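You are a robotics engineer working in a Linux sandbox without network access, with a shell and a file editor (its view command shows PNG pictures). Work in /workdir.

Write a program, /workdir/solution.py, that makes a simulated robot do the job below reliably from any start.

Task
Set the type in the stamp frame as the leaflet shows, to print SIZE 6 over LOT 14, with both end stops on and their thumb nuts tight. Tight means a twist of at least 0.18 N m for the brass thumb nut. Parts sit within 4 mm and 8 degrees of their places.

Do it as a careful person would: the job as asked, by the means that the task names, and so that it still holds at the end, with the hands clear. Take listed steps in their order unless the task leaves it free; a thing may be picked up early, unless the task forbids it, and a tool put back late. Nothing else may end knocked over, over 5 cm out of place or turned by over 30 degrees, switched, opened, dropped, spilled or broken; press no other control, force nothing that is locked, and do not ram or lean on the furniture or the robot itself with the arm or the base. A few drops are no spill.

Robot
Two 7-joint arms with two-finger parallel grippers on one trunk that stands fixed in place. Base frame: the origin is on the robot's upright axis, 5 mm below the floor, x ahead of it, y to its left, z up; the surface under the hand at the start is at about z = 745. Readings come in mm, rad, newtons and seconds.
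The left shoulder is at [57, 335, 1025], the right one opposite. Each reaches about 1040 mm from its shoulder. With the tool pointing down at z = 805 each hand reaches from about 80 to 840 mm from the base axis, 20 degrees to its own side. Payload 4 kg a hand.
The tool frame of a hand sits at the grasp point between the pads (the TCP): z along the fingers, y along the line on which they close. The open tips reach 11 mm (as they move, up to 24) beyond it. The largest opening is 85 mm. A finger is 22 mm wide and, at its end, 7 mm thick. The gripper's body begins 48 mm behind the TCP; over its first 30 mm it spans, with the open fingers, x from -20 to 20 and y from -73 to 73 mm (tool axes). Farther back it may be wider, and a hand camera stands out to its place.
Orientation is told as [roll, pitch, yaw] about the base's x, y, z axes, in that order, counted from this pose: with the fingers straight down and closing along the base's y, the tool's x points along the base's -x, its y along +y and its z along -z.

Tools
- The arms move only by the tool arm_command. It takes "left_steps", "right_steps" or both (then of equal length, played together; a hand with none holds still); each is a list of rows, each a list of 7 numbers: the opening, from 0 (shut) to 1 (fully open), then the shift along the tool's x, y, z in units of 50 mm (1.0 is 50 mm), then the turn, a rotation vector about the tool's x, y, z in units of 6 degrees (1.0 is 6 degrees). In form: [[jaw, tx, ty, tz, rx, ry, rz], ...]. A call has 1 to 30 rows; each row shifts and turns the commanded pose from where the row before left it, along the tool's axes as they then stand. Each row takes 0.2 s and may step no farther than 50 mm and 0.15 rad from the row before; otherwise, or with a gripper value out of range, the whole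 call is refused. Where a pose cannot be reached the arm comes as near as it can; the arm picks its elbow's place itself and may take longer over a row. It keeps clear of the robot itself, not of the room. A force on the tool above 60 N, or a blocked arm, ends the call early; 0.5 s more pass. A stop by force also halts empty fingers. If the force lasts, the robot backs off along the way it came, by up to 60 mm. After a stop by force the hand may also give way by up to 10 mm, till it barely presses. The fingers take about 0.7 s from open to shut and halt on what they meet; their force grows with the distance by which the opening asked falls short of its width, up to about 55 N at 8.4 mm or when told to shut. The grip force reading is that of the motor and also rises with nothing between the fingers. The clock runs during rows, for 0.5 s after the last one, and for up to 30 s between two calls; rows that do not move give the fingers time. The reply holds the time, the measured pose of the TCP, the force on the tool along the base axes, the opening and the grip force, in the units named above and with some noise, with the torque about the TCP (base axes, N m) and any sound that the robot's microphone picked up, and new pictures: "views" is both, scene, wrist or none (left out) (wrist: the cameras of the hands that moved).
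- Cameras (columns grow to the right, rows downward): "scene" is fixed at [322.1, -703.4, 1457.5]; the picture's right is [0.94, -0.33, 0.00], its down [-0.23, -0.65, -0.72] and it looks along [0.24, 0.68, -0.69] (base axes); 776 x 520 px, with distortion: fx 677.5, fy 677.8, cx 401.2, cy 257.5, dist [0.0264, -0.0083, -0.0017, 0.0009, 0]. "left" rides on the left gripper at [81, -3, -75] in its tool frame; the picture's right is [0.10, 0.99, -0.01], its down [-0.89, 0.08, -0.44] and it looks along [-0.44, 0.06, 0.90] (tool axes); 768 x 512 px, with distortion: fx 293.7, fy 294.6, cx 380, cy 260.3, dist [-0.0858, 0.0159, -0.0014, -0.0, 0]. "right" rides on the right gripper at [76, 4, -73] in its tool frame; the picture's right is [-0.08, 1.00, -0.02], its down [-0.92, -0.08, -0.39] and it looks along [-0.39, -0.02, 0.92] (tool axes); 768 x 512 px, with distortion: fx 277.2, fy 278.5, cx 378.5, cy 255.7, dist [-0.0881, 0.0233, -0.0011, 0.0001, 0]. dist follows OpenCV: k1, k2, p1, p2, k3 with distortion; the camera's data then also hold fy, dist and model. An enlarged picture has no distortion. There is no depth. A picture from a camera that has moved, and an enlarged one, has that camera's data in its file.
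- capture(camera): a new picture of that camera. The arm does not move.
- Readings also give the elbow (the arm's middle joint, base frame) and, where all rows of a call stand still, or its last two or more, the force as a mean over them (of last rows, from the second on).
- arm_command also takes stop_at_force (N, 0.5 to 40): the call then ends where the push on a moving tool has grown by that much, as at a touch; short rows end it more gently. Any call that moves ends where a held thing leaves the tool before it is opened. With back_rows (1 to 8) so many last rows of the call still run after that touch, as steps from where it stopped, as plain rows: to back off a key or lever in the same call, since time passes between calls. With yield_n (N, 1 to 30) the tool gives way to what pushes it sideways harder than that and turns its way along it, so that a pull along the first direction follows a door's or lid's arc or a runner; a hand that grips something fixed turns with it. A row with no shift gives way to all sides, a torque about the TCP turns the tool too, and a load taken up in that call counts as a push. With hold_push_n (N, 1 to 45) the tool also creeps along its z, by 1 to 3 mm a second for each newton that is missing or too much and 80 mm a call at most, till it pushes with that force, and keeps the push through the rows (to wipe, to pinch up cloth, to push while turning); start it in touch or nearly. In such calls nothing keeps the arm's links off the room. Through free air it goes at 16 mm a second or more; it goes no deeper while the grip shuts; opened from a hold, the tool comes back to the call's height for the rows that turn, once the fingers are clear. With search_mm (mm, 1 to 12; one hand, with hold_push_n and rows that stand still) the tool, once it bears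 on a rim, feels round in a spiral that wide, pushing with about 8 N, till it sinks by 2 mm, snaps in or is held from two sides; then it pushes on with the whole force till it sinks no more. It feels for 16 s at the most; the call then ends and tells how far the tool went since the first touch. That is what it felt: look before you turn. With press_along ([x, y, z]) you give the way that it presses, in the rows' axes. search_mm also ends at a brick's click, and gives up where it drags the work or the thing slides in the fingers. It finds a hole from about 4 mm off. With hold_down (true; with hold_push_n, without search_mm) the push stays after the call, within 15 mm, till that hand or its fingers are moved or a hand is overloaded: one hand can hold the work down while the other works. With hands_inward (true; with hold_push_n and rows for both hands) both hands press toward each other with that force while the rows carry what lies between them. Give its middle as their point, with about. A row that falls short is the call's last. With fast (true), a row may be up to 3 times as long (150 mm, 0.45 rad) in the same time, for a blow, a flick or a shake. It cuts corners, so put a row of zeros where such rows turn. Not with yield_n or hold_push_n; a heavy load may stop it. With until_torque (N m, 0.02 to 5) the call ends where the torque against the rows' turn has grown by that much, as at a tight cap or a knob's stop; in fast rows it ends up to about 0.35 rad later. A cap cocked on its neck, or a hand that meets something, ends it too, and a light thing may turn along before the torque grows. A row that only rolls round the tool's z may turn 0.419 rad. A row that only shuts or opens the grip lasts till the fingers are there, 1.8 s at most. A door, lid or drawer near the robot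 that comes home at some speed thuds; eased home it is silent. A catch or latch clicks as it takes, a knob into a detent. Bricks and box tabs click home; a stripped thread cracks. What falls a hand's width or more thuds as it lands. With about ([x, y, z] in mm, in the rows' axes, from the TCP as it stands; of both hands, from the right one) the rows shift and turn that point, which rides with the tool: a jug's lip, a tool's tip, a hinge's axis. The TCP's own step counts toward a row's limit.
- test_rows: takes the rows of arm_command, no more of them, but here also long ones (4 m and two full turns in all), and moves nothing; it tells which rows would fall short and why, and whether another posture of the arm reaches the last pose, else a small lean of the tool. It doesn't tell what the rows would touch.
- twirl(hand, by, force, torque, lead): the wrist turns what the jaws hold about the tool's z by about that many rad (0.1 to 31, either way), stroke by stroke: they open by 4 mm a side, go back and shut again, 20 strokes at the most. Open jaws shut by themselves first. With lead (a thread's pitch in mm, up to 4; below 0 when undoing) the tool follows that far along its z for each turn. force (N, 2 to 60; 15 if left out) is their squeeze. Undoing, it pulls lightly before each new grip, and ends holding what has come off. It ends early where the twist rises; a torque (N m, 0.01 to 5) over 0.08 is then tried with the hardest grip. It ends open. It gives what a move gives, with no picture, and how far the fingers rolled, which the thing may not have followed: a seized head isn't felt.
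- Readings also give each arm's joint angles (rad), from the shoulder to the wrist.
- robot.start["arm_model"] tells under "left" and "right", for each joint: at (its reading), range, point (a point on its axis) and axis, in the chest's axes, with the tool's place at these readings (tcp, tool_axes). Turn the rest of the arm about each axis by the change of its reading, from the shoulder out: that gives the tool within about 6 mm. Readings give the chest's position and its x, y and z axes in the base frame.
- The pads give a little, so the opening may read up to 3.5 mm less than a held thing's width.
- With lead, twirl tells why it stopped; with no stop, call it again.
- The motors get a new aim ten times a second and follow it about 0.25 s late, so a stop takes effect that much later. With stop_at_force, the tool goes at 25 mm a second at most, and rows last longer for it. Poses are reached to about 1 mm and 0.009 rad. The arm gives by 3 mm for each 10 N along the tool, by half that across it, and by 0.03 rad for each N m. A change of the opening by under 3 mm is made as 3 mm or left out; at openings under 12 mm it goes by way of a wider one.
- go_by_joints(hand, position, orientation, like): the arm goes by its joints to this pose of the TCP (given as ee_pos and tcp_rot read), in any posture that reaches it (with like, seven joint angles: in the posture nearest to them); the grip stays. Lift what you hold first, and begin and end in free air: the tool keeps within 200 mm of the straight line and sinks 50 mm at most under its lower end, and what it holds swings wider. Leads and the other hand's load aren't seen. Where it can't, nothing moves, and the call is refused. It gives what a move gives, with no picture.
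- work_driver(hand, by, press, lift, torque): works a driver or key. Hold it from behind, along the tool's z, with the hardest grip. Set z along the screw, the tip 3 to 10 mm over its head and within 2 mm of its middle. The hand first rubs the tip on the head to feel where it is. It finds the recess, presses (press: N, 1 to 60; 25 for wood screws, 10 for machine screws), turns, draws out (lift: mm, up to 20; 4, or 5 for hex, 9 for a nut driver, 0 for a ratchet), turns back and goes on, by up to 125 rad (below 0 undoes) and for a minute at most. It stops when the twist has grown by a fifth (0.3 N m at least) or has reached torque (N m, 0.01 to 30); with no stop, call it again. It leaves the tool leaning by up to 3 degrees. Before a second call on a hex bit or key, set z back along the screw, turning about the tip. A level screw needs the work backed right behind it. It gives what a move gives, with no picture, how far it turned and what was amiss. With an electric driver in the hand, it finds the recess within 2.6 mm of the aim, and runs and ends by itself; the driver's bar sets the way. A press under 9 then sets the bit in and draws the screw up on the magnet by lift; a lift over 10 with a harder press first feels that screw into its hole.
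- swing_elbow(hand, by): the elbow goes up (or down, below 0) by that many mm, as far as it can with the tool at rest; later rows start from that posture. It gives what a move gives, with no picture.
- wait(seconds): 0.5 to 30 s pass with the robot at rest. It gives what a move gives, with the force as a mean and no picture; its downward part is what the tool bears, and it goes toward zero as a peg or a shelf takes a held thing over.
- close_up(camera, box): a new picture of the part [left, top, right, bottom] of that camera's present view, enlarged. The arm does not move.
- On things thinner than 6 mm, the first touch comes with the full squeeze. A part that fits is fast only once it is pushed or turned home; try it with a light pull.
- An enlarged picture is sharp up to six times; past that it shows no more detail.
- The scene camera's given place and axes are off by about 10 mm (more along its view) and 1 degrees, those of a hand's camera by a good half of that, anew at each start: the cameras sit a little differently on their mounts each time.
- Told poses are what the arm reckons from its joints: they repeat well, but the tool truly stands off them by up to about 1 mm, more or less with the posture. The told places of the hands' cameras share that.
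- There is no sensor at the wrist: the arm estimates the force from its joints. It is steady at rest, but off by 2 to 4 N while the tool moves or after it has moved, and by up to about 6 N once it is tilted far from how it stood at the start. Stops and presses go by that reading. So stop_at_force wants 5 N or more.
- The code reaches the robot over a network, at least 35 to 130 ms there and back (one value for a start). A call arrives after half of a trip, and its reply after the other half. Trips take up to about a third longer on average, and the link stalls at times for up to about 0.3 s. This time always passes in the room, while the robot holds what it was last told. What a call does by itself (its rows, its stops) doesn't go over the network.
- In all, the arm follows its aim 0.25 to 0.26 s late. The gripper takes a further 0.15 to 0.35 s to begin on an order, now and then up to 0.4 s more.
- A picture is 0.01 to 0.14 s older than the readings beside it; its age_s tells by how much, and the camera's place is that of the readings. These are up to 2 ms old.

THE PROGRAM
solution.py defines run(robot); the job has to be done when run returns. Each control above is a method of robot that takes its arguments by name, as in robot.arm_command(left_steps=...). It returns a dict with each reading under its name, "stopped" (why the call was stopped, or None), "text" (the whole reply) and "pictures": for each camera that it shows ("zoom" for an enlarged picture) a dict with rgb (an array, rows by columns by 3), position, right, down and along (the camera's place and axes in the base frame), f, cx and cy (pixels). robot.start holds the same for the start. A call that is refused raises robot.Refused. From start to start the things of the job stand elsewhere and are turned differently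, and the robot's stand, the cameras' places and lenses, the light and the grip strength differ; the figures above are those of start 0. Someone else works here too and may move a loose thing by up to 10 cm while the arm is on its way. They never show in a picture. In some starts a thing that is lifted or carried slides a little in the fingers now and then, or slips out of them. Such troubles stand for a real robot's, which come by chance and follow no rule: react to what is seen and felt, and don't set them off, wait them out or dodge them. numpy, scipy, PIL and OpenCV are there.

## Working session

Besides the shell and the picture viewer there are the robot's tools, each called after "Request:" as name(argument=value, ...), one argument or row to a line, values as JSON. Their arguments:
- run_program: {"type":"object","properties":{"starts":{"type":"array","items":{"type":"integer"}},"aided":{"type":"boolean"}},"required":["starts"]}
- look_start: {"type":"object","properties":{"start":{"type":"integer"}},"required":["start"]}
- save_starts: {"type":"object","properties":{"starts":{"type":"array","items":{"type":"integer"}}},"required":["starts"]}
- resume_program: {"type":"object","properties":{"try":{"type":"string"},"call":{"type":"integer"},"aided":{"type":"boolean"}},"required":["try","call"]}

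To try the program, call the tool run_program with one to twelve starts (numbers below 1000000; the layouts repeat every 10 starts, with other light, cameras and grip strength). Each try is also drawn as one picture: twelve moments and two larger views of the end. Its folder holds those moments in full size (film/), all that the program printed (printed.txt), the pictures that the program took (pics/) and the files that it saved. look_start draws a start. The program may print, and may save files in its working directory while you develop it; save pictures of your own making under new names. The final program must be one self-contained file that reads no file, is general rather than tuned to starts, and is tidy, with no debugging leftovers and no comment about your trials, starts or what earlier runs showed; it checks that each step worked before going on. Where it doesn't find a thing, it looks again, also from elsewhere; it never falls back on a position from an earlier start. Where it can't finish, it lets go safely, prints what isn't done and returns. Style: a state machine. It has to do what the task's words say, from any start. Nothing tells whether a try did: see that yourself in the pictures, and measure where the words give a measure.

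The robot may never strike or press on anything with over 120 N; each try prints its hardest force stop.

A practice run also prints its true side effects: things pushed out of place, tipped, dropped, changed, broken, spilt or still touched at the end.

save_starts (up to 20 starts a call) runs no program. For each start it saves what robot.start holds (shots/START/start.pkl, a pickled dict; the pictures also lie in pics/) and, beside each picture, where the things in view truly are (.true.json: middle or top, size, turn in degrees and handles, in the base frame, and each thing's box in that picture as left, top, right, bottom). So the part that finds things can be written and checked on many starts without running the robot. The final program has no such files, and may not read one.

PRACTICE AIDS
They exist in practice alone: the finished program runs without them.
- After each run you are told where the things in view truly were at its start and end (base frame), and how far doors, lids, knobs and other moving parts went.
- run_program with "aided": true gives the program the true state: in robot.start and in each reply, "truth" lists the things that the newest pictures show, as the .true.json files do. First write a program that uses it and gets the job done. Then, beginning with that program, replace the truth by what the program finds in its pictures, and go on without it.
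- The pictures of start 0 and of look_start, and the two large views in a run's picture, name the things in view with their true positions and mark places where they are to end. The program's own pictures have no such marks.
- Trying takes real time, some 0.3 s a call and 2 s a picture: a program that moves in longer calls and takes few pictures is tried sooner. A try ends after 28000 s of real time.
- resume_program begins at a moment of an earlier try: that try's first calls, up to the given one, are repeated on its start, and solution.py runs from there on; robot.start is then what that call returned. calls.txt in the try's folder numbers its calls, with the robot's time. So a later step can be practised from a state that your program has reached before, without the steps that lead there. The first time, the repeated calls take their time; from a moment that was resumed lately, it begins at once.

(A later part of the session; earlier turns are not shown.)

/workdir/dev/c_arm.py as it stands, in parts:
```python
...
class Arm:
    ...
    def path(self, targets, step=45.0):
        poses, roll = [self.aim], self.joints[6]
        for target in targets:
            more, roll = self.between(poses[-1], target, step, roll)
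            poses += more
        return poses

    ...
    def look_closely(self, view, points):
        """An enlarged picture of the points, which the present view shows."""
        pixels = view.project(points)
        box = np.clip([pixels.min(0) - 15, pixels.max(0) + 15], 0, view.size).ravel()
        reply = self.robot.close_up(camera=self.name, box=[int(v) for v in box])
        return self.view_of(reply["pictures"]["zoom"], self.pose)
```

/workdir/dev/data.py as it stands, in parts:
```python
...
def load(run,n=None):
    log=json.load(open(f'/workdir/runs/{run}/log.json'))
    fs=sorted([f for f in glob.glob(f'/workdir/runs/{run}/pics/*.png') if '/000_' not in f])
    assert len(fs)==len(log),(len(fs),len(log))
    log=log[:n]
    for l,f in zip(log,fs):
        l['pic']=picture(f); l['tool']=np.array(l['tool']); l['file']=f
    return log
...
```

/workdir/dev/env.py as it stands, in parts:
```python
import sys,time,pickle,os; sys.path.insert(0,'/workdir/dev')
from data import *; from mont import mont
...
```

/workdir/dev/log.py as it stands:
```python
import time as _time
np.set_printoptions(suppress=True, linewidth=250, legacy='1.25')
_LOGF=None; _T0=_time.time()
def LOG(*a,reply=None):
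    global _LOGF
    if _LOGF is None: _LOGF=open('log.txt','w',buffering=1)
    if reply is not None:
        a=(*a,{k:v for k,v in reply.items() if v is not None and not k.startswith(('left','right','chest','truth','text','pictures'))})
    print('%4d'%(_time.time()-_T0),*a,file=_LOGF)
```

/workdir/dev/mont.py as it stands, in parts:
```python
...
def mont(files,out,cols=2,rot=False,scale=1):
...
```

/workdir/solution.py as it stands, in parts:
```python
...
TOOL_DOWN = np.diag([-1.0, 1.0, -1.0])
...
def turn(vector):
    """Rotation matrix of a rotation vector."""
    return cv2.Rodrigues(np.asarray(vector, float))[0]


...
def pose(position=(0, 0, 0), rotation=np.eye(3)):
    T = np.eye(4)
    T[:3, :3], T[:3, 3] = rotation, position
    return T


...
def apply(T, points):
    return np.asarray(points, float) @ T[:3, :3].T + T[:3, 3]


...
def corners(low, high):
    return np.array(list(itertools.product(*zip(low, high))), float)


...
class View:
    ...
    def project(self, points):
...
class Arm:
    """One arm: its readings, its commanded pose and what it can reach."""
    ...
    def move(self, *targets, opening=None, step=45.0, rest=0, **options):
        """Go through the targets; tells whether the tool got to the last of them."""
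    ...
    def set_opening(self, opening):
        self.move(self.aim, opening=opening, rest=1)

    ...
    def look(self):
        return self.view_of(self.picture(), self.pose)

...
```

Request:
run_program(
  starts=[0],
)

```text
start 0: the program ran to its end; ended at 975 s after 523 calls; force stops 0; side effects: none; picture: runs/011_start0/film.png
truly, at the start (base frame, mm): stamp frame middle [558.0, 12.0, 770.0], turned -88.0 degrees; letter s block middle [678.0, -339.0, 765.0], turned 113.0 degrees; letter i block middle [456.0, 116.0, 757.0], turned 155.0 degrees; letter z block middle [433.0, 49.0, 757.0], turned 27.0 degrees; letter e block middle [799.0, 149.0, 757.0], turned 173.0 degrees; wide spacer middle [836.0, 228.0, 755.0], turned 87.0 degrees; figure six block middle [411.0, -153.0, 757.0], turned 68.0 degrees; letter l block middle [737.0, 110.0, 765.0], turned -10.0 degrees; letter o block middle [689.0, -36.0, 757.0], turned 147.0 degrees; letter t block middle [699.0, 39.0, 757.0], turned -177.0 degrees; narrow spacer middle [746.0, -15.0, 755.0], turned 106.0 degrees; figure one block middle [711.0, 269.0, 765.0], turned 42.0 degrees; figure four block middle [444.0, -46.0, 757.0], turned -81.0 degrees; end stop middle [775.0, 281.0, 762.0], turned 8.0 degrees; end stop middle [497.0, -342.0, 755.0], turned -90.0 degrees; brass thumb nut middle [751.0, 182.0, 758.0], turned -99.0 degrees
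truly, at the end (base frame, mm): stamp frame middle [558.0, 12.0, 770.0], turned -88.0 degrees; letter s block middle [592.0, -54.0, 772.0], turned 92.0 degrees; letter i block middle [592.0, -38.0, 772.0], turned 92.0 degrees; letter z block middle [591.0, -22.0, 772.0], turned 92.0 degrees; letter e block middle [590.0, -1.0, 772.0], turned -88.0 degrees; wide spacer middle [589.0, 20.0, 770.0], turned 92.0 degrees; figure six block middle [588.0, 45.0, 772.0], turned -88.0 degrees; letter l block middle [529.0, -58.0, 772.0], turned -88.0 degrees; letter o block middle [529.0, -36.0, 772.0], turned 92.0 degrees; letter t block middle [527.0, -12.0, 772.0], turned -88.0 degrees; narrow spacer middle [526.0, 7.0, 770.0], turned -88.0 degrees; figure one block middle [526.0, 21.0, 772.0], turned -88.0 degrees; figure four block middle [525.0, 41.0, 772.0], turned -88.0 degrees; end stop middle [524.0, 72.0, 770.0], turned -88.0 degrees; end stop middle [588.0, 74.0, 770.0], turned -87.0 degrees; brass thumb nut middle [587.0, 74.0, 786.0], turned -103.0 degrees
Not done: Z, E, thumb nut
```

View /workdir/runs/011_start0/film.png

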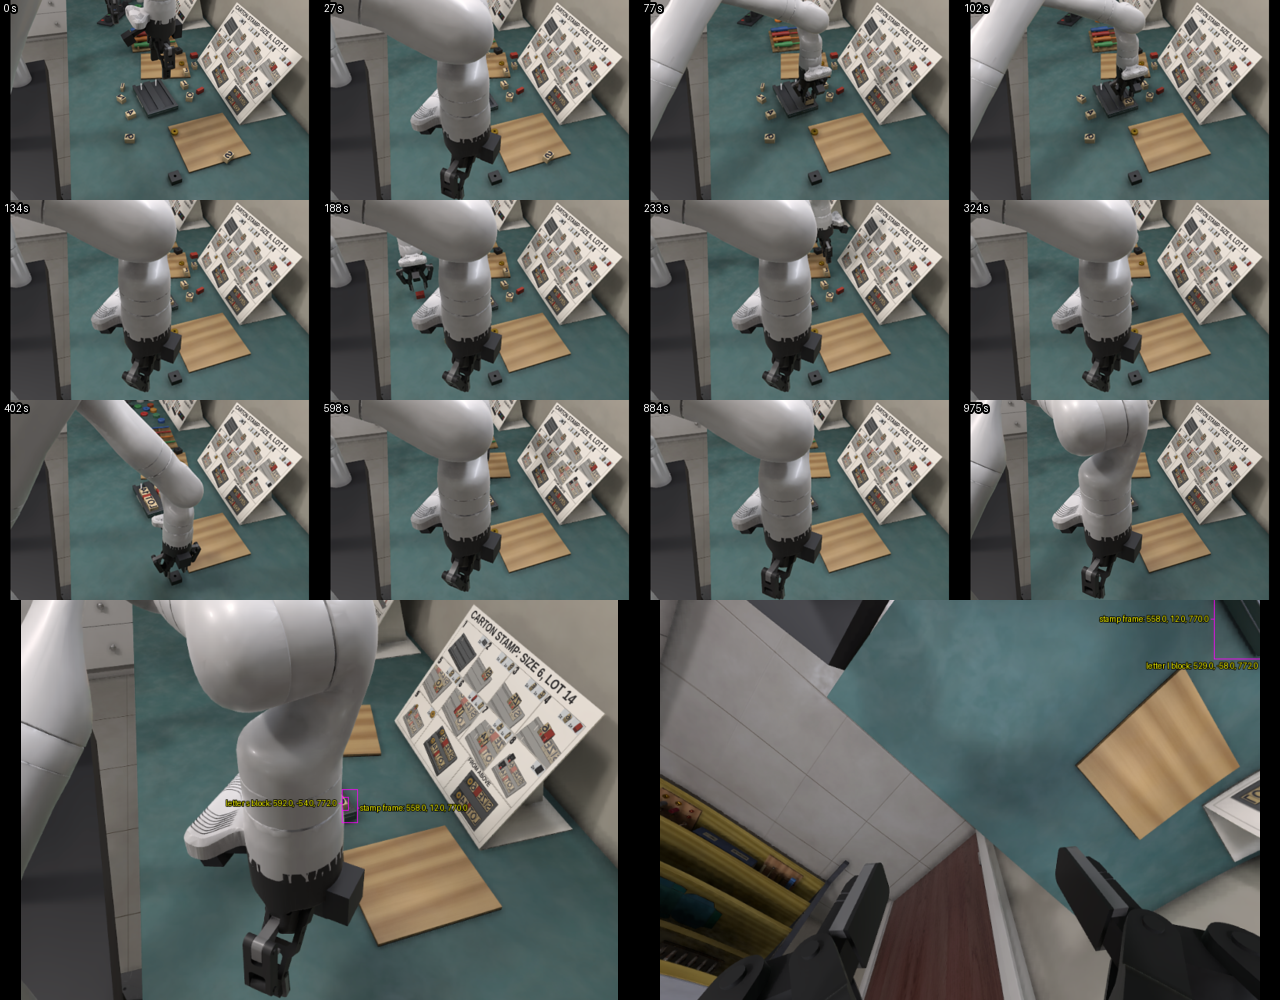

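```bash
cd /workdir && ls runs/011_start0 && wc runs/011_start0/log.txt && sed -n 14,75p runs/011_start0/log.txt | cut -c1-220
```

```text
calls.txt
film
film.png
log.txt
pics
printed.txt
solution.py
  745 12495 64603 runs/011_start0/log.txt
  26   mv r 7 [430. -70. 950.] err [-0.7  0.3 -0.2] 0.004 F [0.5 1.2 0. ] w 85.1 q [0.483, 0.805, 2.356]  {'t': 35.3}
  29   mv r 14 [560. -40. 990.] err [-0.6  0.4 -0.4] 0.001 F [-0.1  2.   0.5] w 85.1 q [0.159, 1.415, 1.018]  {'t': 38.9}
  32   mv r 12 [ 660. -220.  990.] err [-0.4 -0.1  0.1] 0.004 F [-0.1  0.9  0.4] w 85.1 q [-0.087, 1.489, 0.009]  {'t': 42.0}
  34   mv r 11 [ 560. -380.  990.] err [-0.3  0.6  0.2] 0.001 F [ 1.6  1.4 -0.2] w 85.1 q [-0.229, 1.286, -0.967]  {'t': 44.9}
  42 frame [558.25705525  12.19898502 743.19416532] 0.6384192190775444 1.0230213345467798
  52 pool [('I', 1.01, array([456., 116., 755.])), ('T', 1.0, array([700.,  40., 755.])), ('S', 0.98, array([ 678., -339.,  763.])), ('Z', 0.98, array([433.,  49., 755.])), ('O', 0.98, array([689., -35., 755.])), ('L', 0
  53 CHOOSE None
  53  plan S right True 1.0 32.74 [[0.0, 0.0, -1.0], [0.0, 0.0, 24.07]]
  53 APPROACH S
  62   mv r 6 [ 678.3 -338.7  848.2] err [ 0.1  0.4 -1.2] 0.003 F [0.5 0.5 0.7] w 42.5 q [-0.316, 1.176, -0.955]  {'t': 65.2}
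  62   refit S 0.84 1.02 [ 677.9 -338.8  762.9] [-0.4 -0.1  0. ] 0.001
  63   mv r 3 [ 677.9 -338.8  811. ] err [ 0.4  0.4 -0.2] 0.005 F [ 0.2 -0.2  0.1] w 42.5 q [-0.328, 1.098, -0.944]  {'t': 66.6}
  64   refit S 0.81 0.98 [ 678.  -338.9  762.9] [ 0.  -0.1  0. ] 0.001
  64 GRASP S
  65   mv r 6 [ 677.5 -339.3  787.2] err [-0.   0.7 -0.8] 0.003 F [0.2 0.2 0.6] w 42.5 q [-0.335, 1.066, -0.937] {'stop_at_force': 8.0} {'t': 68.5}
  66   mv r 2 [ 677.5 -339.3  787.2] err [-0.2  0.4 -0.9] 0.004 F [-0.1  0.2  0.8] w 32.8 q [-0.335, 1.066, -0.937]  {'t': 69.9}
  66   width 32.8 0.06
  66 CARRY S
  67   mv r 3 [ 677.5 -339.3  848.2] err [-0.1  0.2 -0.8] 0.004 F [ 0.1  0.7 -0.3] w 32.8 q [-0.312, 1.19, -0.956]  {'t': 71.1}
  69   mv r 8 [592.3 -53.6 848.2] err [-0.8  0.1 -0.7] 0.008 F [-0.1  1.  -0.2] w 32.8 q [-0.41, 1.152, -1.735]  {'t': 73.4}
  69 SET S
  69   held 0.79 0.89 [-1.1  0.9  0.9] [-0.004  0.032  0.005] abs [-0.004  1.     0.001  0.15 ]
  69   frame 0.73 [557.7  12.1 744.1] [-0.6 -0.1  0.9] 0.002
  70   mv r 3 [593.1 -52.4 823.6] err [-0.3  0.8 -0.1] 0.005 F [-0.5  0.   0.7] w 32.8 q [-0.438, 1.084, -1.714]  {'t': 74.8}
  71   held 0.77 0.88 [ 0.8 -0.4 -0.4] [0.01  0.    0.008] abs [-0.008  1.     0.01  -0.227]
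  71   frame 0.75 [557.8  11.5 744.5] [ 0.1 -0.6  0.4] 0.0
  72   mv r 2 [592.3 -52.8 807. ] err [-0.4 -0.1 -0.2] 0.002 F [ 0.5  0.8 -0.6] w 32.8 q [-0.447, 1.047, -1.703]  {'t': 76.0}
  72   mv r 1 [592.3 -51.9 807.2] err [-0.3  0.3 -0.7] 0.004 F [0.  1.7 0.2] w 32.8 q [-0.447, 1.049, -1.707]  {'t': 76.8}
  73   mv r 1 [592.3 -52.3 807.7] err [-0.   0.4  0.1] 0.004 F [ 0.1  1.  -0.4] w 32.8 q [-0.45, 1.04, -1.698]  {'t': 77.6}
  74   mv r 1 [592.  -52.4 806.9] err [-0.2 -0.1 -0.3] 0.004 F [0.3 0.8 0.5] w 32.8 q [-0.445, 1.047, -1.696]  {'t': 78.4}
  75   mv r 3 [592.2 -51.9 795.4] err [-0.4 -0.3 -1. ] 0.005 F [ 1.5  1.  -0.4] w 32.8 q [-0.452, 1.023, -1.7] {'stop_at_force': 8.0} {'t': 79.6}
  75   short -0.8
  76   mv r 3 [592.3 -55.7 795.4] err [-0.5  0.8 -0.9] 0.004 F [ 1.5  3.8 -0.1] w 32.8 q [-0.454, 1.019, -1.691]  {'t': 80.8}
  76   slid [-0.6 -0.3 -0.4]
  77   mv r 2 [592.3 -55.7 795.4] err [-0.7  0.1 -0.6] 0.004 F [ 1.   1.6 -0.1] w 42.5 q [-0.454, 1.018, -1.689]  {'t': 82.2}
  78   mv r 4 [592.3 -55.7 849.5] err [-0.1  0.1 -0.5] 0.004 F [0.4 0.8 1.1] w 42.5 q [-0.421, 1.129, -1.717]  {'t': 83.6}
  78 CHECK S
  78   frame 0.69 [557.9  12.1 743.9] [ 0.1  0.7 -0.6] 0.0
  78   confirm S 0.82 0.95 [-0.4 -0.2 -0. ] 0.013
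  78 CHOOSE S
  79  plan I right True 2.8 32.74 [[0.0, 0.0, -1.0], [7.5, 0.0, 24.07]]
  79 APPROACH I
  81   mv r 9 [448.8 119.5 848.9] err [-1.  -0.  -0.4] 0.003 F [0.2 1.  0. ] w 42.5 q [-0.182, 1.1, -1.168]  {'t': 86.9}
  81   refit I 0.88 0.98 [455.8 116.1 754.5] [ 0.1 -0.2  0. ] 0.001
  82   mv r 4 [449.  119.3 802.6] err [0. 0. 0.] 0.003 F [ 0.  -0.4  0.4] w 42.5 q [-0.192, 1.002, -1.157]  {'t': 88.5}
  83   refit I 0.89 1.0 [455.3 116.1 754.5] [-0.5 -0.   0. ] 0.003
  83 GRASP I
  84   mv r 7 [448.5 119.2 778.6] err [-1.6 -0.3 -0.2] 0.007 F [-0.5  1.1 -0.8] w 42.5 q [-0.199, 0.949, -1.154] {'stop_at_force': 8.0} {'t': 90.6}
  85   mv r 2 [448.5 119.2 778.6] err [-0.9  0.2  0.2] 0.007 F [-0.2  0.5  0. ] w 32.8 q [-0.199, 0.951, -1.154]  {'t': 92.2}
  85   width 32.8 0.06
  85 CARRY I
  86   mv r 3 [448.5 119.2 848.9] err [-0.5 -0.2 -0. ] 0.005 F [ 0.6  1.1 -0.8] w 32.8 q [-0.176, 1.107, -1.173]  {'t': 93.4}
  88   mv r 9 [591.2 -29.8 848.9] err [-1.1  0.4 -0.3] 0.004 F [-1.3 -0.1 -0.7] w 32.8 q [-0.408, 1.175, -1.784]  {'t': 96.0}
  88 SET I
  89   held 0.8 0.91 [-0.7  0.2  0.2] [ 0.     0.036 -0.004] abs [ 0.001  1.    -0.002  0.006]
  89   frame 0.76 [557.9  12.4 744.2] [-0.   0.2  0.2] 0.001
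  90   mv r 3 [592.5 -28.1 823.7] err [-0.9  0.   0.1] 0.004 F [0.5 1.9 0.5] w 32.8 q [-0.443, 1.101, -1.754]  {'t': 97.3}
  91   held 0.77 0.87 [-0.7  0.1  0.8] [-0.004  0.006 -0.003] abs [ 0.003  1.    -0.004  0.111]
  91   frame 0.78 [557.9  12.3 744.2] [-0.  -0.1  0. ] 0.0
  91   mv r 2 [592.3 -28.7 808.2] err [-0.5  0.5 -0.4] 0.004 F [-0.5  1.3 -0.4] w 32.8 q [-0.454, 1.08, -1.744]  {'t': 98.5}
  92   mv r 1 [592.  -29.1 808.6] err [-0.4  0.9  0.1] 0.006 F [-0.6  0.9  0.3] w 32.8 q [-0.459, 1.07, -1.737]  {'t': 99.3}
  93   mv r 1 [591.9 -29.5 808.2] err [-0.6  0.4 -0.7] 0.005 F [0.4 1.5 0.8] w 32.8 q [-0.45, 1.066, -1.737]  {'t': 100.1}
```

```bash
cd /workdir && grep -v "  mv " runs/011_start0/log.txt | grep -E "plan|confirm|short|slid|twirl|SEARCH|SURVEY|stretch|width|PUT|TIGHT|INSP" | cut -c1-200
```

```text
   0 SURVEY None
  53  plan S right True 1.0 32.74 [[0.0, 0.0, -1.0], [0.0, 0.0, 24.07]]
  66   width 32.8 0.06
  75   short -0.8
  76   slid [-0.6 -0.3 -0.4]
  78   confirm S 0.82 0.95 [-0.4 -0.2 -0. ] 0.013
  79  plan I right True 2.8 32.74 [[0.0, 0.0, -1.0], [7.5, 0.0, 24.07]]
  85   width 32.8 0.06
  95   short -1.0
  96   slid [-1.2 -0.1  0.4]
  99   confirm I 0.81 1.04 [-1.   0.1 -0. ] 0.008
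  99  plan Z right True 1.4 32.74 [[0.0, 0.0, -1.0], [5.0, 0.0, 24.07]]
 106   width 32.8 0.06
 115   short -0.3
 116   slid [ 0.8  0.5 -0.1]
 119   confirm Z 0.81 0.92 [-0.2  0.2 -0. ] 0.006
 119  plan E left True 4.4 32.74 [[-0.34, 0.0, -0.94], [-0.2, 0.0, 26.42]]
 128   width 32.8 0.06
 137   short -0.9
 138   slid [ 0.2 -0.2  0.1]
 141   confirm E 0.88 1.05 [-0.2  0.2 -0. ] 0.0
 143  plan wide spacer left False 3.0 24.55 [[0.0, -0.34, -0.94], [0.0, 4.86, 27.88]]
 150   width 24.5 -0.05
 153 PUT_ASIDE wide spacer
 159  plan wide spacer left True 1.2 32.74 [[0.0, 0.0, -1.0], [2.5, 0.0, 24.94]]
 165   width 32.8 0.06
 174   short 0.9
 176   slid [0.1 0.1 0.9]
 178   confirm wide spacer 0.97 0.92 [ 0.3 -0.5 -0. ] 0.003
 178  plan 6 left True 1.2 32.74 [[0.0, 0.0, -1.0], [-2.5, 0.0, 24.07]]
 184   width 32.8 0.06
 193   short 0.1
 194   slid [0.7 0.3 0.2]
 196   confirm 6 0.88 0.89 [-0.4  0.2 -0. ] 0.002
 197  plan L left True 1.8 32.74 [[0.17, 0.0, -0.98], [-2.48, 0.0, 25.62]]
 203   width 32.8 0.06
 212   short 0.6
 213   slid [-0.3 -0.5  0.8]
 215   confirm L 0.87 1.04 [-1.3 -0.4 -0. ] 0.0
 215  plan O left True 1.8 32.74 [[-0.17, 0.0, -0.98], [4.98, 0.0, 25.62]]
 221   width 32.8 0.06
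 230   short 0.6
 231   slid [0.1 0.2 0.9]
 233   confirm O 0.9 1.05 [-0.3  0.1 -0. ] 0.01
 234  plan T left True 2.0 32.74 [[-0.17, 0.0, -0.98], [-0.02, 0.0, 25.62]]
 240   width 32.8 0.06
 249   short 0.5
 250   slid [ 0.4 -0.5  0.9]
 253   confirm T 0.84 1.03 [ 0.1 -0.4 -0. ] 0.003
 256  plan narrow spacer left True 5.3 32.74 [[-0.47, 0.0, -0.88], [0.1, 0.0, 27.36]]
 265   width 32.8 0.06
 277   short 0.1
 278   slid [-1.7  0.2 -0. ]
 281   confirm narrow spacer 0.92 0.92 [-1.5 -0.2 -0. ] 0.017
 281  plan 1 left True 2.3 32.74 [[0.0, 0.0, -1.0], [-7.5, 0.0, 24.07]]
 288   width 32.8 0.06
 297   short 0.1
 298   slid [-1.1 -0.2  0.6]
 301   confirm 1 0.84 1.02 [-2.4 -0.4 -0. ] 0.004
 302  plan 1 left True 2.4 32.74 [[0.0, 0.0, -1.0], [-7.5, 0.0, 24.07]]
 307   width 32.8 0.06
 314   short 1.0
 315   slid [-1.1 -0.2  0.4]
 318   confirm 1 0.85 1.0 [-0.4 -0.4 -0. ] 0.003
 319  plan 4 left True 1.0 32.74 [[0.0, 0.0, -1.0], [-2.5, 0.0, 24.07]]
 325   width 32.8 0.06
 333   short -0.6
 334   slid [ 0.   0.1 -0.5]
 337   confirm 4 0.89 1.02 [-0.8 -0.1 -0. ] 0.004
 337  plan end stop right True 1.1 32.74 [[0.0, 0.0, -1.0], [0.0, 0.0, 24.94]]
 341   stretch [ 0.00107724 -0.00107724  0.        ] [-0.0014293  0.0014293  0.       ]
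 345   width 32.8 0.06
 356   short -0.3
 359   confirm end stop 0.76 0.9 [ 0.1  0.5 -0. ] 0.003
 359  plan end stop left True 2.0 32.74 [[0.17, 0.0, -0.98], [-2.68, 0.0, 26.49]]
 364   stretch [-0.00159062  0.00159062  0.        ] [ 0.0005089 -0.0005089  0.       ]
 368   width 32.8 0.06
 378   short -0.0
 381   confirm end stop 0.89 0.89 [ 0.4 -0.4 -0. ] 0.001
 381  plan thumb nut left True 1.7 23.94 [[0.09, -0.15, -0.98], [-1.4, 2.43, 23.22]]
 386   width 25.2 1.26
 395   short -0.3
 397   confirm thumb nut 0.79 0.85 [-0.  -0.   7.3] 0.0
 397 TIGHTEN thumb nut
 398   confirm thumb nut 0.8 0.91 [-0.  -0.   7.3] 0.0
 461   twirl [-0.4  0.5 -1.4] [-0.3  0.3  0.5] {'t': 532.0, 'fingers rolled': 14.486, 'strokes': 6}
 462   confirm thumb nut 0.83 0.91 [-0.   0.   4.9] 0.0
 462 TIGHTEN thumb nut
 464   confirm thumb nut 0.76 0.91 [-0.   0.   5.3] 0.0
 519   twirl [-0.5  0.3 -0.5] [0.1 0.5 1.5] {'t': 598.0, 'fingers rolled': 13.09, 'strokes': 5}
 521   confirm thumb nut 0.81 0.91 [-0.  -0.   2.8] 0.0
 521 TIGHTEN thumb nut
 523   confirm thumb nut 0.77 0.91 [-0.  -0.   3.3] 0.0
 577   twirl [ 0.6  0.  -1.8] [-0.3  0.3  1.5] {'t': 666.3, 'fingers rolled': 13.09, 'strokes': 5}
 579   confirm thumb nut 0.84 0.91 [-0.  -0.   0.8] 0.0
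 579 TIGHTEN thumb nut
 581   confirm thumb nut 0.79 0.91 [-0.   0.   1.5] 0.0
 607   twirl [-0.1  0.4  1.1] [0.8 0.2 0.9] {'stopped': 'the twist at the wrist rose to the torque asked for', 't': 699.0, 'fingers rolled': 2.548, 'strokes': 3}
 619   twirl [-0.2  0.3  1. ] [-0.9  0.9  0.9] {'stopped': 'the twist at the wrist rose to the torque asked for', 't': 711.4, 'fingers rolled': 0.017, 'strokes': 2}
 620   confirm thumb nut 0.78 0.91 [-0.  -0.   0.8] 0.0
 621  plan thumb nut right True 1.2 23.94 [[0.0, 0.0, -1.0], [0.0, 0.0, 21.68]]
 628   width 23.9 -0.04
 637   short 1.6
 640   confirm thumb nut 0.33 0.01 [ 0.3 -0.9 10.5] 0.003
 640 SEARCH thumb nut
 651   confirm S 0.78 0.54 [ 0.3  0.  -0. ] 0.014
 651   confirm I 0.71 0.74 [ 0.1  0.3 -0. ] 0.007
 651   confirm Z 0.77 0.45 [-0.2  0.2 -0. ] 0.006
 651   confirm E 0.72 0.32 [-0.2  0.2 -0. ] 0.0
 651   confirm wide spacer 0.67 0.68 [-0.3 -0.  -0. ] 0.0
 651   confirm 6 0.78 0.64 [-0.4 -0.2 -0. ] 0.007
 651   confirm L 0.79 0.95 [ 0.5 -0.2 -0. ] 0.009
 651   confirm O 0.77 0.91 [ 0.3  0.3 -0. ] 0.022
 652   confirm T 0.78 0.85 [ 0.5 -0.3 -0. ] 0.021
 652   confirm narrow spacer 0.81 0.86 [ 0.3 -0.6 -0. ] 0.001
 652   confirm 1 0.77 0.82 [ 0.6 -0.6 -0. ] 0.001
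 652   confirm 4 0.77 0.87 [-0.4 -0.4 -0. ] 0.001
 652   confirm end stop 0.78 0.81 [ 0.2  0.  -0. ] 0.006
 652   confirm end stop 0.63 0.88 [ 0.6 -0.7 -0. ] 0.009
 652   confirm thumb nut 0.71 0.9 [-0.  -0.  -0.2] 0.0
 660 SURVEY thumb nut
 724 SEARCH Z
 748   confirm S 0.66 0.95 [ 0.2 -0.1 -0. ] 0.006
 748   confirm I 0.65 0.97 [-0.1  0.  -0. ] 0.015
 748   confirm wide spacer 0.65 0.9 [-0.5 -0.5 -0. ] 0.028
 748   confirm 6 0.79 0.9 [-0.3 -0.3 -0. ] 0.002
 748   confirm L 0.72 0.89 [-0.2 -0.1 -0. ] 0.012
 748   confirm O 0.72 0.8 [-0.3  0.4 -0. ] 0.008
 749   confirm T 0.71 0.89 [-0.5 -0.4 -0. ] 0.016
 749   confirm narrow spacer 0.69 0.88 [ 0.7 -0.4 -0. ] 0.02
 749   confirm 1 0.74 0.59 [ 0.1 -0.4 -0. ] 0.01
 749   confirm 4 0.75 0.58 [-0.8 -0.2 -0. ] 0.005
 749   confirm end stop 0.77 0.85 [ 0.1 -0.3 -0. ] 0.005
 749   confirm end stop 0.77 0.9 [ 0.4 -0.1 -0. ] 0.006
 749   confirm thumb nut 0.78 0.91 [ 0.  -0.  -0.4] 0.0
 760 SURVEY Z
 803 SURVEY Z
 844 SURVEY Z
```

```bash
cd /workdir && awk '$1>=621 && $1<=662' runs/011_start0/log.txt | grep -v confirm | cut -c1-200; ls runs/011_start0/pics | wc -l;  ls runs/011_start0/pics | sed -n 250,290p | grep png; head -5 runs/011_start0/calls.txt; cat dev/mont.py
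```

```text
 621  plan thumb nut right True 1.2 23.94 [[0.0, 0.0, -1.0], [0.0, 0.0, 21.68]]
 621 APPROACH thumb nut
 623   mv l 12 [ 390.  450. 1010.] err [-1.2 -0.3 -0.4] 0.008 F [ 0.3 -0.8  0.7] w 38.0 q [0.108, 1.173, 2.569]  {'t': 716.4}
 624   mv r 9 [ 562.2 -182.7  849.5] err [ 0.1  0.5 -0.2] 0.003 F [0.3 0.9 2. ] w 32.8 q [-0.054, 0.937, 1.33]  {'t': 718.9}
 624   refit thumb nut 0.69 0.9 [ 562.1 -183.1  759.4] [-0.1 -0.4  0. ] 0.0
 625   mv r 4 [ 562.1 -183.1  805.1] err [-0.2  0.1  0.6] 0.003 F [1.1 1.2 2.1] w 32.8 q [-0.054, 0.831, 1.332]  {'t': 720.4}
 626   refit thumb nut 0.76 0.91 [ 562.1 -182.3  759.4] [-0.   0.8  0. ] 0.0
 626 GRASP thumb nut
 627   mv r 7 [ 562.3 -182.4  780.4] err [-0.1  0.3  1.4] 0.007 F [-0.1  1.4  1.5] w 32.8 q [-0.052, 0.778, 1.33] {'stop_at_force': 8.0} {'t': 722.5}
 628   mv r 2 [ 562.3 -182.4  780.4] err [-0.1  0.3  1.3] 0.007 F [-0.3  1.4  1.6] w 23.9 q [-0.052, 0.778, 1.33]  {'t': 724.1}
 628   width 23.9 -0.04
 628 CARRY thumb nut
 629   mv r 3 [ 562.3 -182.4  849.5] err [-0.8  0.1  1.7] 0.006 F [ 0.9 -0.3  2.7] w 23.9 q [-0.037, 0.937, 1.318]  {'t': 725.3}
 631   mv r 7 [524.2  72.1 849.5] err [-0.2  0.2  0.7] 0.002 F [0.8 0.7 0.2] w 23.6 q [-0.045, 1.152, 0.925]  {'t': 727.5}
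 631 SET thumb nut
 632   held 0.71 0.88 [-3.4  0.1  4.7] [ 0.007 -0.039  0.   ] abs [ 1.    -0.002  0.005  0.058]
 632   frame 0.87 [558.2  11.7 744.3] [-0.1 -0.2 -0.3] 0.003
 633   mv r 2 [524.2  74.2 835. ] err [-0.1  0.3  0.4] 0.005 F [-0.4  0.9  1.1] w 23.6 q [-0.061, 1.082, 0.939]  {'t': 728.7}
 633   held 0.71 0.88 [-0.9 -0.1  1.3] [ 0.009 -0.019  0.   ] abs [ 1.    -0.002  0.009 -0.033]
 633   frame 0.86 [558.3  11.8 744. ] [ 0.1  0.1 -0.2] 0.001
 634   mv r 1 [524.2  74.4 831.3] err [-0.2 -0.5  1.2] 0.003 F [0.  0.2 0.8] w 23.6 q [-0.073, 1.042, 0.956]  {'t': 729.7}
 635   mv r 1 [524.3  75.2 830.6] err [ 0.5 -0.3  0.8] 0.005 F [0.3 0.4 1.6] w 23.6 q [-0.073, 1.042, 0.956]  {'t': 730.5}
 635   mv r 1 [523.6  75.1 830.9] err [0.2 0.2 0.3] 0.005 F [0.3 0.2 1.3] w 23.6 q [-0.075, 1.063, 0.955]  {'t': 731.3}
 636   mv r 1 [523.9  74.5 831.5] err [0.9 0.4 0.9] 0.003 F [1.  0.2 1. ] w 23.6 q [-0.073, 1.044, 0.956]  {'t': 732.1}
 637   mv r 3 [523.3  74.3 822.3] err [0.1 0.3 2.6] 0.003 F [-0.9 -0.7  4. ] w 23.6 q [-0.073, 1.025, 0.955] {'stop_at_force': 8.0} {'t': 733.3}
 637   short 1.6
 639   mv r 2 [523.3  74.3 822.3] err [-0.1  0.3  0.6] 0.002 F [-0.1  0.5  1.8] w 32.4 q [-0.073, 1.021, 0.955]  {'t': 734.7}
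 639   mv r 3 [523.3  74.3 849. ] err [-0.3  0.2  1.1] 0.004 F [0.3 1.2 0.8] w 32.4 q [-0.068, 1.079, 0.949]  {'t': 735.9}
 639 CHECK thumb nut
 640   frame 0.81 [558.7  12.1 744. ] [ 0.3  0.3 -0. ] 0.002
 640 SEARCH thumb nut
 641   mv r 12 [523.5  23.  901.6] err [0.7 0.1 1.2] 0.004 F [ 0.  -0.6  2.1] w 85.1 q [0.12, 0.899, 2.482]  {'t': 739.2}
 643   mv r 6 [437.3  71.8 884.6] err [0.  0.2 1.3] 0.004 F [ 0.2 -1.   0.9] w 85.1 q [0.723, 0.627, 1.508]  {'t': 741.2}
 645   mv r 13 [523.5  71.8 909. ] err [-0.3 -0.2  0.7] 0.004 F [-0.3  0.7  0.3] w 85.1 q [-0.094, 1.292, 0.911]  {'t': 744.5}
 647   mv r 13 [584.5  10.8 884.6] err [ 0.4 -0.7  0.9] 0.006 F [-0.9  0.6  3.4] w 85.1 q [-0.66, 1.641, -0.227]  {'t': 747.9}
 650   mv r 12 [523.5 -14.5 884.6] err [-0.3  0.1  1.1] 0.006 F [1.  1.2 3. ] w 85.1 q [-1.026, 0.99, -1.18]  {'t': 751.1}
 651   frame 0.73 [558.4  12.2 744.4] [-0.3  0.2  0.4] 0.004
 660 pool [('Z', 0.83, array([520.,  30., 770.])), ('thumb nut', 0.83, array([544., 150., 754.])), ('E', 0.48, array([518.,  30., 770.])), ('Z', 0.46, array([512.,  38., 767.])), ('E', 0.35, array([60
 660 CHOOSE thumb nut
 660 SURVEY thumb nut
336
475_left.png
477_left.png
479_left.png
481_left.png
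485_right.png
487_right.png
489_right.png
491_right.png
493_right.png
495_right.png
497_right.png
500_right.png
502_right.png
504_right.png
506_right.png
508_right.png
511_left.png
513_left.png
515_left.png
517_left.png
519_left.png
1 2.6 s arm_command
2 3.8 s arm_command
3 3.9 s capture
4 5.7 s arm_command
5 5.8 s capture
import cv2,numpy as np,sys
def mont(files,out,cols=2,rot=False,scale=1):
    ims=[cv2.imread(f) if isinstance(f,str) else f for f in files]
    if rot: ims=[i[::-1,::-1] for i in ims]
    if scale!=1: ims=[cv2.resize(i,None,fx=scale,fy=scale,interpolation=cv2.INTER_AREA) for i in ims]
    h=max(i.shape[0] for i in ims);w=max(i.shape[1] for i in ims)
    n=-(-len(ims)//cols)
    M=np.zeros((n*h,cols*w,3),np.uint8)
    for k,i in enumerate(ims):
        i=i.copy()
        if isinstance(files[k],str): cv2.putText(i,files[k].split('/')[-1][:-4],(3,14),0,0.5,(0,255,255),1)
        M[k//cols*h:k//cols*h+i.shape[0],k%cols*w:k%cols*w+i.shape[1]]=i
    cv2.imwrite(out,M)
if __name__=='__main__':
    a=sys.argv[1:]
    mont(a[4:],a[0],int(a[1]),a[2]=='r',float(a[3]))
```

```bash
cd /workdir && awk '$2>718 && $2<752 && /capture/' runs/011_start0/calls.txt; cat > dev/pics.py <<'E'
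# usage: pics.py run t0 t1 out cols scale [x0 y0 x1 y1]
import sys,glob,cv2; sys.path.insert(0,'/workdir/dev')
from mont import mont
run,t0,t1,out,cols,sc=sys.argv[1:7]; box=[int(v) for v in sys.argv[7:]]
run=glob.glob('/workdir/runs/'+run)[0]
ims=[]
for l in open(run+'/calls.txt'):
    n,t,_,c=l.split()[:4]
    if float(t0)<=float(t)<=float(t1):
        for f in glob.glob(f'{run}/pics/{int(n):03d}_*.png'):
            im=cv2.imread(f)
            if box and 'zoom' not in f: im=im[box[1]:box[3],box[0]:box[2]]
            elif box: im=cv2.resize(im,(box[2]-box[0],box[3]-box[1]))
            im=cv2.resize(im,None,fx=float(sc),fy=float(sc),interpolation=cv2.INTER_AREA if float(sc)<1 else cv2.INTER_CUBIC)
            cv2.putText(im,f'{n} {t}',(3,14),0,0.5,(0,255,255),1); ims.append(im)
mont(ims,'/workdir/v/'+out+'.png',int(cols)); print(len(ims))
E
python dev/pics.py 011_start0 718 742 a 4 1.2 250 200 510 460
```

```text
394 719.0 s capture
396 720.5 s capture
401 727.6 s capture
403 728.8 s capture
411 736.0 s capture
413 739.3 s capture
415 741.3 s capture
417 744.7 s capture
419 748.0 s capture
421 751.2 s capture
5
```

View /workdir/v/a.png

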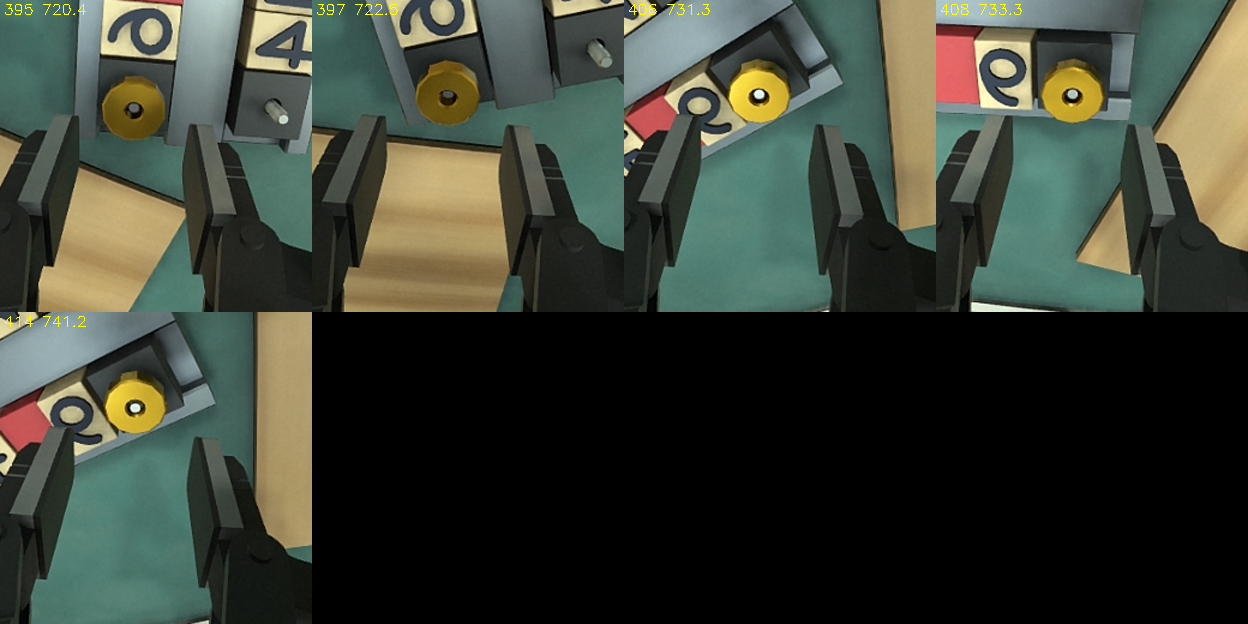

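```bash
cd /workdir && cat > dev/pics.py <<'E'
# usage: pics.py run t0 t1 out cols scale [x0 y0 x1 y1]
import sys,glob,cv2,os; sys.path.insert(0,'/workdir/dev')
from mont import mont
run,t0,t1,out,cols,sc=sys.argv[1:7]; box=[int(v) for v in sys.argv[7:]]
run=glob.glob('/workdir/runs/'+run)[0]
fs=sorted([f for f in glob.glob(run+'/pics/*.png') if '/000_' not in f],key=lambda f:int(os.path.basename(f).split('_')[0]))
cs=[l.split() for l in open(run+'/calls.txt') if 'capture' in l or 'close_up' in l]
print(len(fs),len(cs))
ims=[]
for (n,t,*_),f in zip(cs[-len(fs):],fs):
    if float(t0)<=float(t)<=float(t1):
            im=cv2.imread(f)
            if box and 'zoom' not in f: im=im[box[1]:box[3],box[0]:box[2]]
            elif box: im=cv2.resize(im,(box[2]-box[0],box[3]-box[1]))
            im=cv2.resize(im,None,fx=float(sc),fy=float(sc),interpolation=cv2.INTER_AREA if float(sc)<1 else cv2.INTER_CUBIC)
            cv2.putText(im,f'{os.path.basename(f)[:-4]} {t}',(3,14),0,0.5,(0,255,255),1); ims.append(im)
mont(ims,'/workdir/v/'+out+'.png',int(cols)); print(len(ims))
E
python dev/pics.py 011_start0 718 742 a 4 1.2 250 200 510 460; python dev/pics.py 011_start0 735 752 b 2 0.8
```

```text
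165 165
7
165 165
6
```

View /workdir/v/a.png

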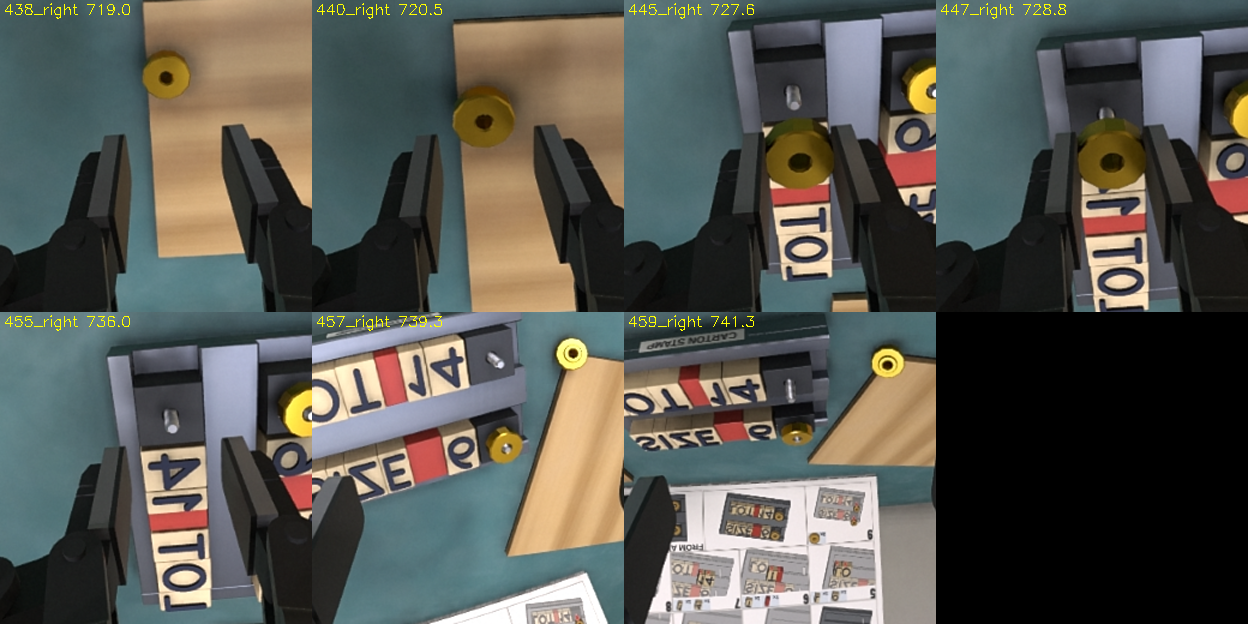

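View /workdir/v/b.png

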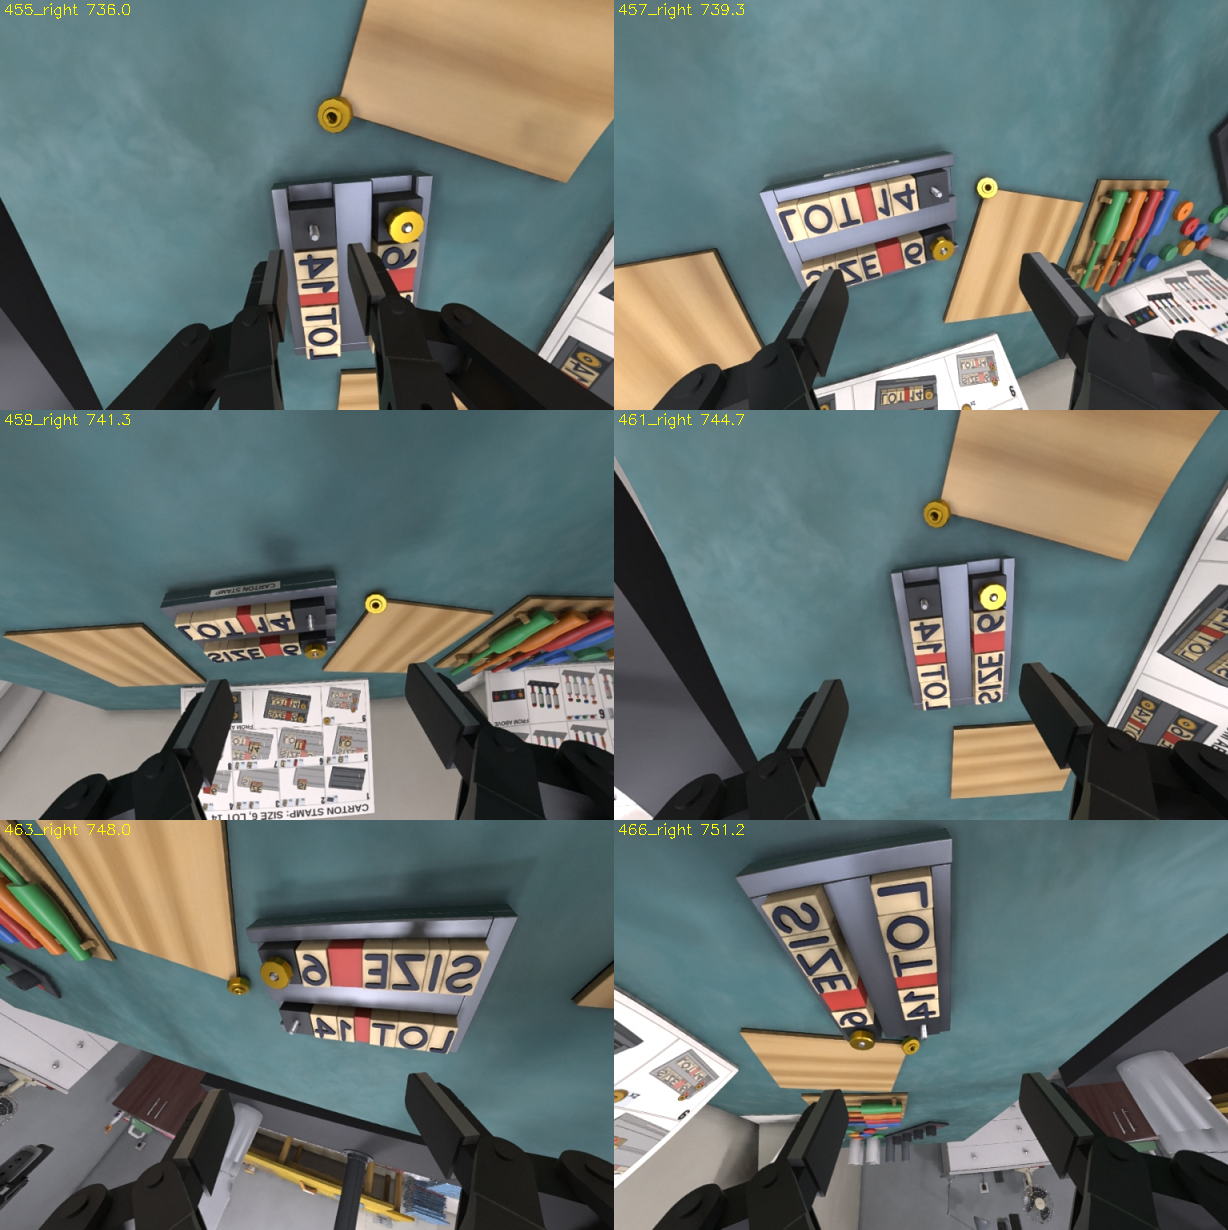

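```bash
cd /workdir && cp solution.py /tmp/sol_keep.py && cat > dev/x_nut.py <<'E'
def run(robot):
    L,R=Arm(robot,'left'),Arm(robot,'right')
    import pickle
    out=[]
    for a in (L,R): a.mount,a.cast=np.eye(4),0
    def shot(a,p,r=20):
        v=a.look(); px=v.project(p+corners(-r*np.ones(3),r*np.ones(3))*0.7)
        box=np.clip([px.min(0),px.max(0)],0,v.size).ravel()
        z=robot.close_up(camera=a.name,box=[int(b) for b in box])['pictures']['zoom']
        out.append((z,a.name,a.pose,R.pose,R.width))
    p=np.array([562.1,-182.5,759.4])
    R.move(pose(p+(0,0,90),TOOL_DOWN),opening=36,rest=1)
    R.move(pose(p+(0,0,24.5),TOOL_DOWN),step=15,rest=1)
    R.set_opening(0)
    R.move(pose((540,-40,950),TOOL_DOWN),rest=1)
    shot(R,apply(R.pose,(0,0,24.5)))
    L.move(pose((540,160,930),turn(np.pi/2*Z)@TOOL_DOWN),rest=1)
    L.move(pose((540,110,925),turn(-np.pi/2*Z)@TOOL_DOWN),rest=1)
    for a in (0.3,0.45,0.6,1.0):
        R.move(pose((540,-40,930),turn(a*X)@TOOL_DOWN@turn(np.pi/2*Z)),rest=1)
        shot(L,apply(R.pose,(0,0,24.5)),25)
    pickle.dump(out,open('nut.pkl','wb'))
E
cat dev/a_*.py dev/log.py dev/[b-d]_*.py dev/x_nut.py > solution.py
```

```text
(no output)
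```

Request:
run_program(
  starts=[0],
  aided=true,
)

```text
start 0: the program ran to its end; ended at 23 s after 20 calls; force stops 0; side effects: none; picture: runs/012_start0/film.png
truly, at the start (base frame, mm): stamp frame middle [558.0, 12.0, 770.0], turned -88.0 degrees; letter s block middle [678.0, -339.0, 765.0], turned 113.0 degrees; letter i block middle [456.0, 116.0, 757.0], turned 155.0 degrees; letter z block middle [433.0, 49.0, 757.0], turned 27.0 degrees; letter e block middle [799.0, 149.0, 757.0], turned 173.0 degrees; wide spacer middle [836.0, 228.0, 755.0], turned 87.0 degrees; figure six block middle [411.0, -153.0, 757.0], turned 68.0 degrees; letter l block middle [737.0, 110.0, 765.0], turned -10.0 degrees; letter o block middle [689.0, -36.0, 757.0], turned 147.0 degrees; letter t block middle [699.0, 39.0, 757.0], turned -177.0 degrees; narrow spacer middle [746.0, -15.0, 755.0], turned 106.0 degrees; figure one block middle [711.0, 269.0, 765.0], turned 42.0 degrees; figure four block middle [444.0, -46.0, 757.0], turned -81.0 degrees; end stop middle [775.0, 281.0, 762.0], turned 8.0 degrees; end stop middle [497.0, -342.0, 755.0], turned -90.0 degrees; brass thumb nut middle [751.0, 182.0, 758.0], turned -99.0 degrees
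truly, at the end (base frame, mm): stamp frame middle [558.0, 12.0, 770.0], turned -88.0 degrees; letter s block middle [678.0, -339.0, 765.0], turned 113.0 degrees; letter i block middle [456.0, 116.0, 757.0], turned 155.0 degrees; letter z block middle [433.0, 49.0, 757.0], turned 27.0 degrees; letter e block middle [799.0, 149.0, 757.0], turned 173.0 degrees; wide spacer middle [836.0, 228.0, 755.0], turned 87.0 degrees; figure six block middle [411.0, -153.0, 757.0], turned 68.0 degrees; letter l block middle [737.0, 110.0, 765.0], turned -10.0 degrees; letter o block middle [689.0, -36.0, 757.0], turned 147.0 degrees; letter t block middle [699.0, 39.0, 757.0], turned -177.0 degrees; narrow spacer middle [746.0, -15.0, 755.0], turned 106.0 degrees; figure one block middle [711.0, 269.0, 765.0], turned 42.0 degrees; figure four block middle [444.0, -46.0, 757.0], turned -81.0 degrees; end stop middle [775.0, 281.0, 762.0], turned 8.0 degrees; end stop middle [497.0, -342.0, 755.0], turned -90.0 degrees; brass thumb nut middle [751.0, 182.0, 758.0], turned -99.0 degrees
```

```bash
cd /workdir && cut -c1-150 runs/012_start0/log.txt; python dev/mont.py v/a.png 3 n 0.55 runs/012_start0/pics/*zoom*.png
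```

```text
   1   mv r 6 [ 562.1 -182.5  849.4] err [-0.1  0.3 -0.9] 0.004 F [0.4 0.1 0.7] w 36.0 q [0.478, 1.011, 2.485]  {'t': 1.8}
   2   mv r 6 [ 562.1 -182.5  783.9] err [-0.2  0.1 -0.4] 0.004 F [0.3 0.5 0. ] w 36.0 q [0.541, 0.869, 2.436]  {'t': 3.6}
   3   mv r 2 [ 562.1 -182.5  783.9] err [-0.2 -0.1 -0.1] 0.005 F [0.4 0.3 0.3] w 23.9 q [0.541, 0.869, 2.436]  {'t': 5.2}
   4   mv r 6 [540. -40. 950.] err [  4.1 -26.9 -32.1] 0.002 F [ 0.4 -0.5  1.3] w 0.0 q [0.435, 1.22, 2.335]  {'stopped': 'stopped in row 5 (right han
   7   mv l 12 [540. 160. 930.] err [-0.4 -0.4  0.4] 0.004 F [0.4 0.6 0.5] w 85.1 q [0.372, 1.166, 0.935]  {'t': 10.1}
  10   mv l 23 [540. 110. 925.] err [-0.3 -0.4  0.7] 0.004 F [0.5 0.2 1.1] w 85.1 q [-0.127, 1.141, -1.902]  {'t': 15.3}
  13   mv r 13 [540. -40. 930.] err [ 0.5 -0.4  0. ] 0.004 F [ 0.8 -0.2  1.8] w 0.0 q [-0.045, 0.969, 1.133]  {'t': 18.5}
  15   mv r 3 [540. -40. 930.] err [ 0.6 -0.2 -0.2] 0.006 F [1.  1.1 1.5] w 0.0 q [-0.162, 0.871, 1.276]  {'t': 19.9}
  16   mv r 3 [540. -40. 930.] err [ 0.3 -0.6  0.3] 0.002 F [1.4 1.2 2. ] w 0.0 q [-0.279, 0.78, 1.435]  {'t': 21.4}
  19   mv r 4 [540. -40. 930.] err [ 0.  -0.2  0.1] 0.003 F [-0.2  1.3  5.4] w 0.0 q [-0.501, 0.644, 1.848]  {'t': 23.1}
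```

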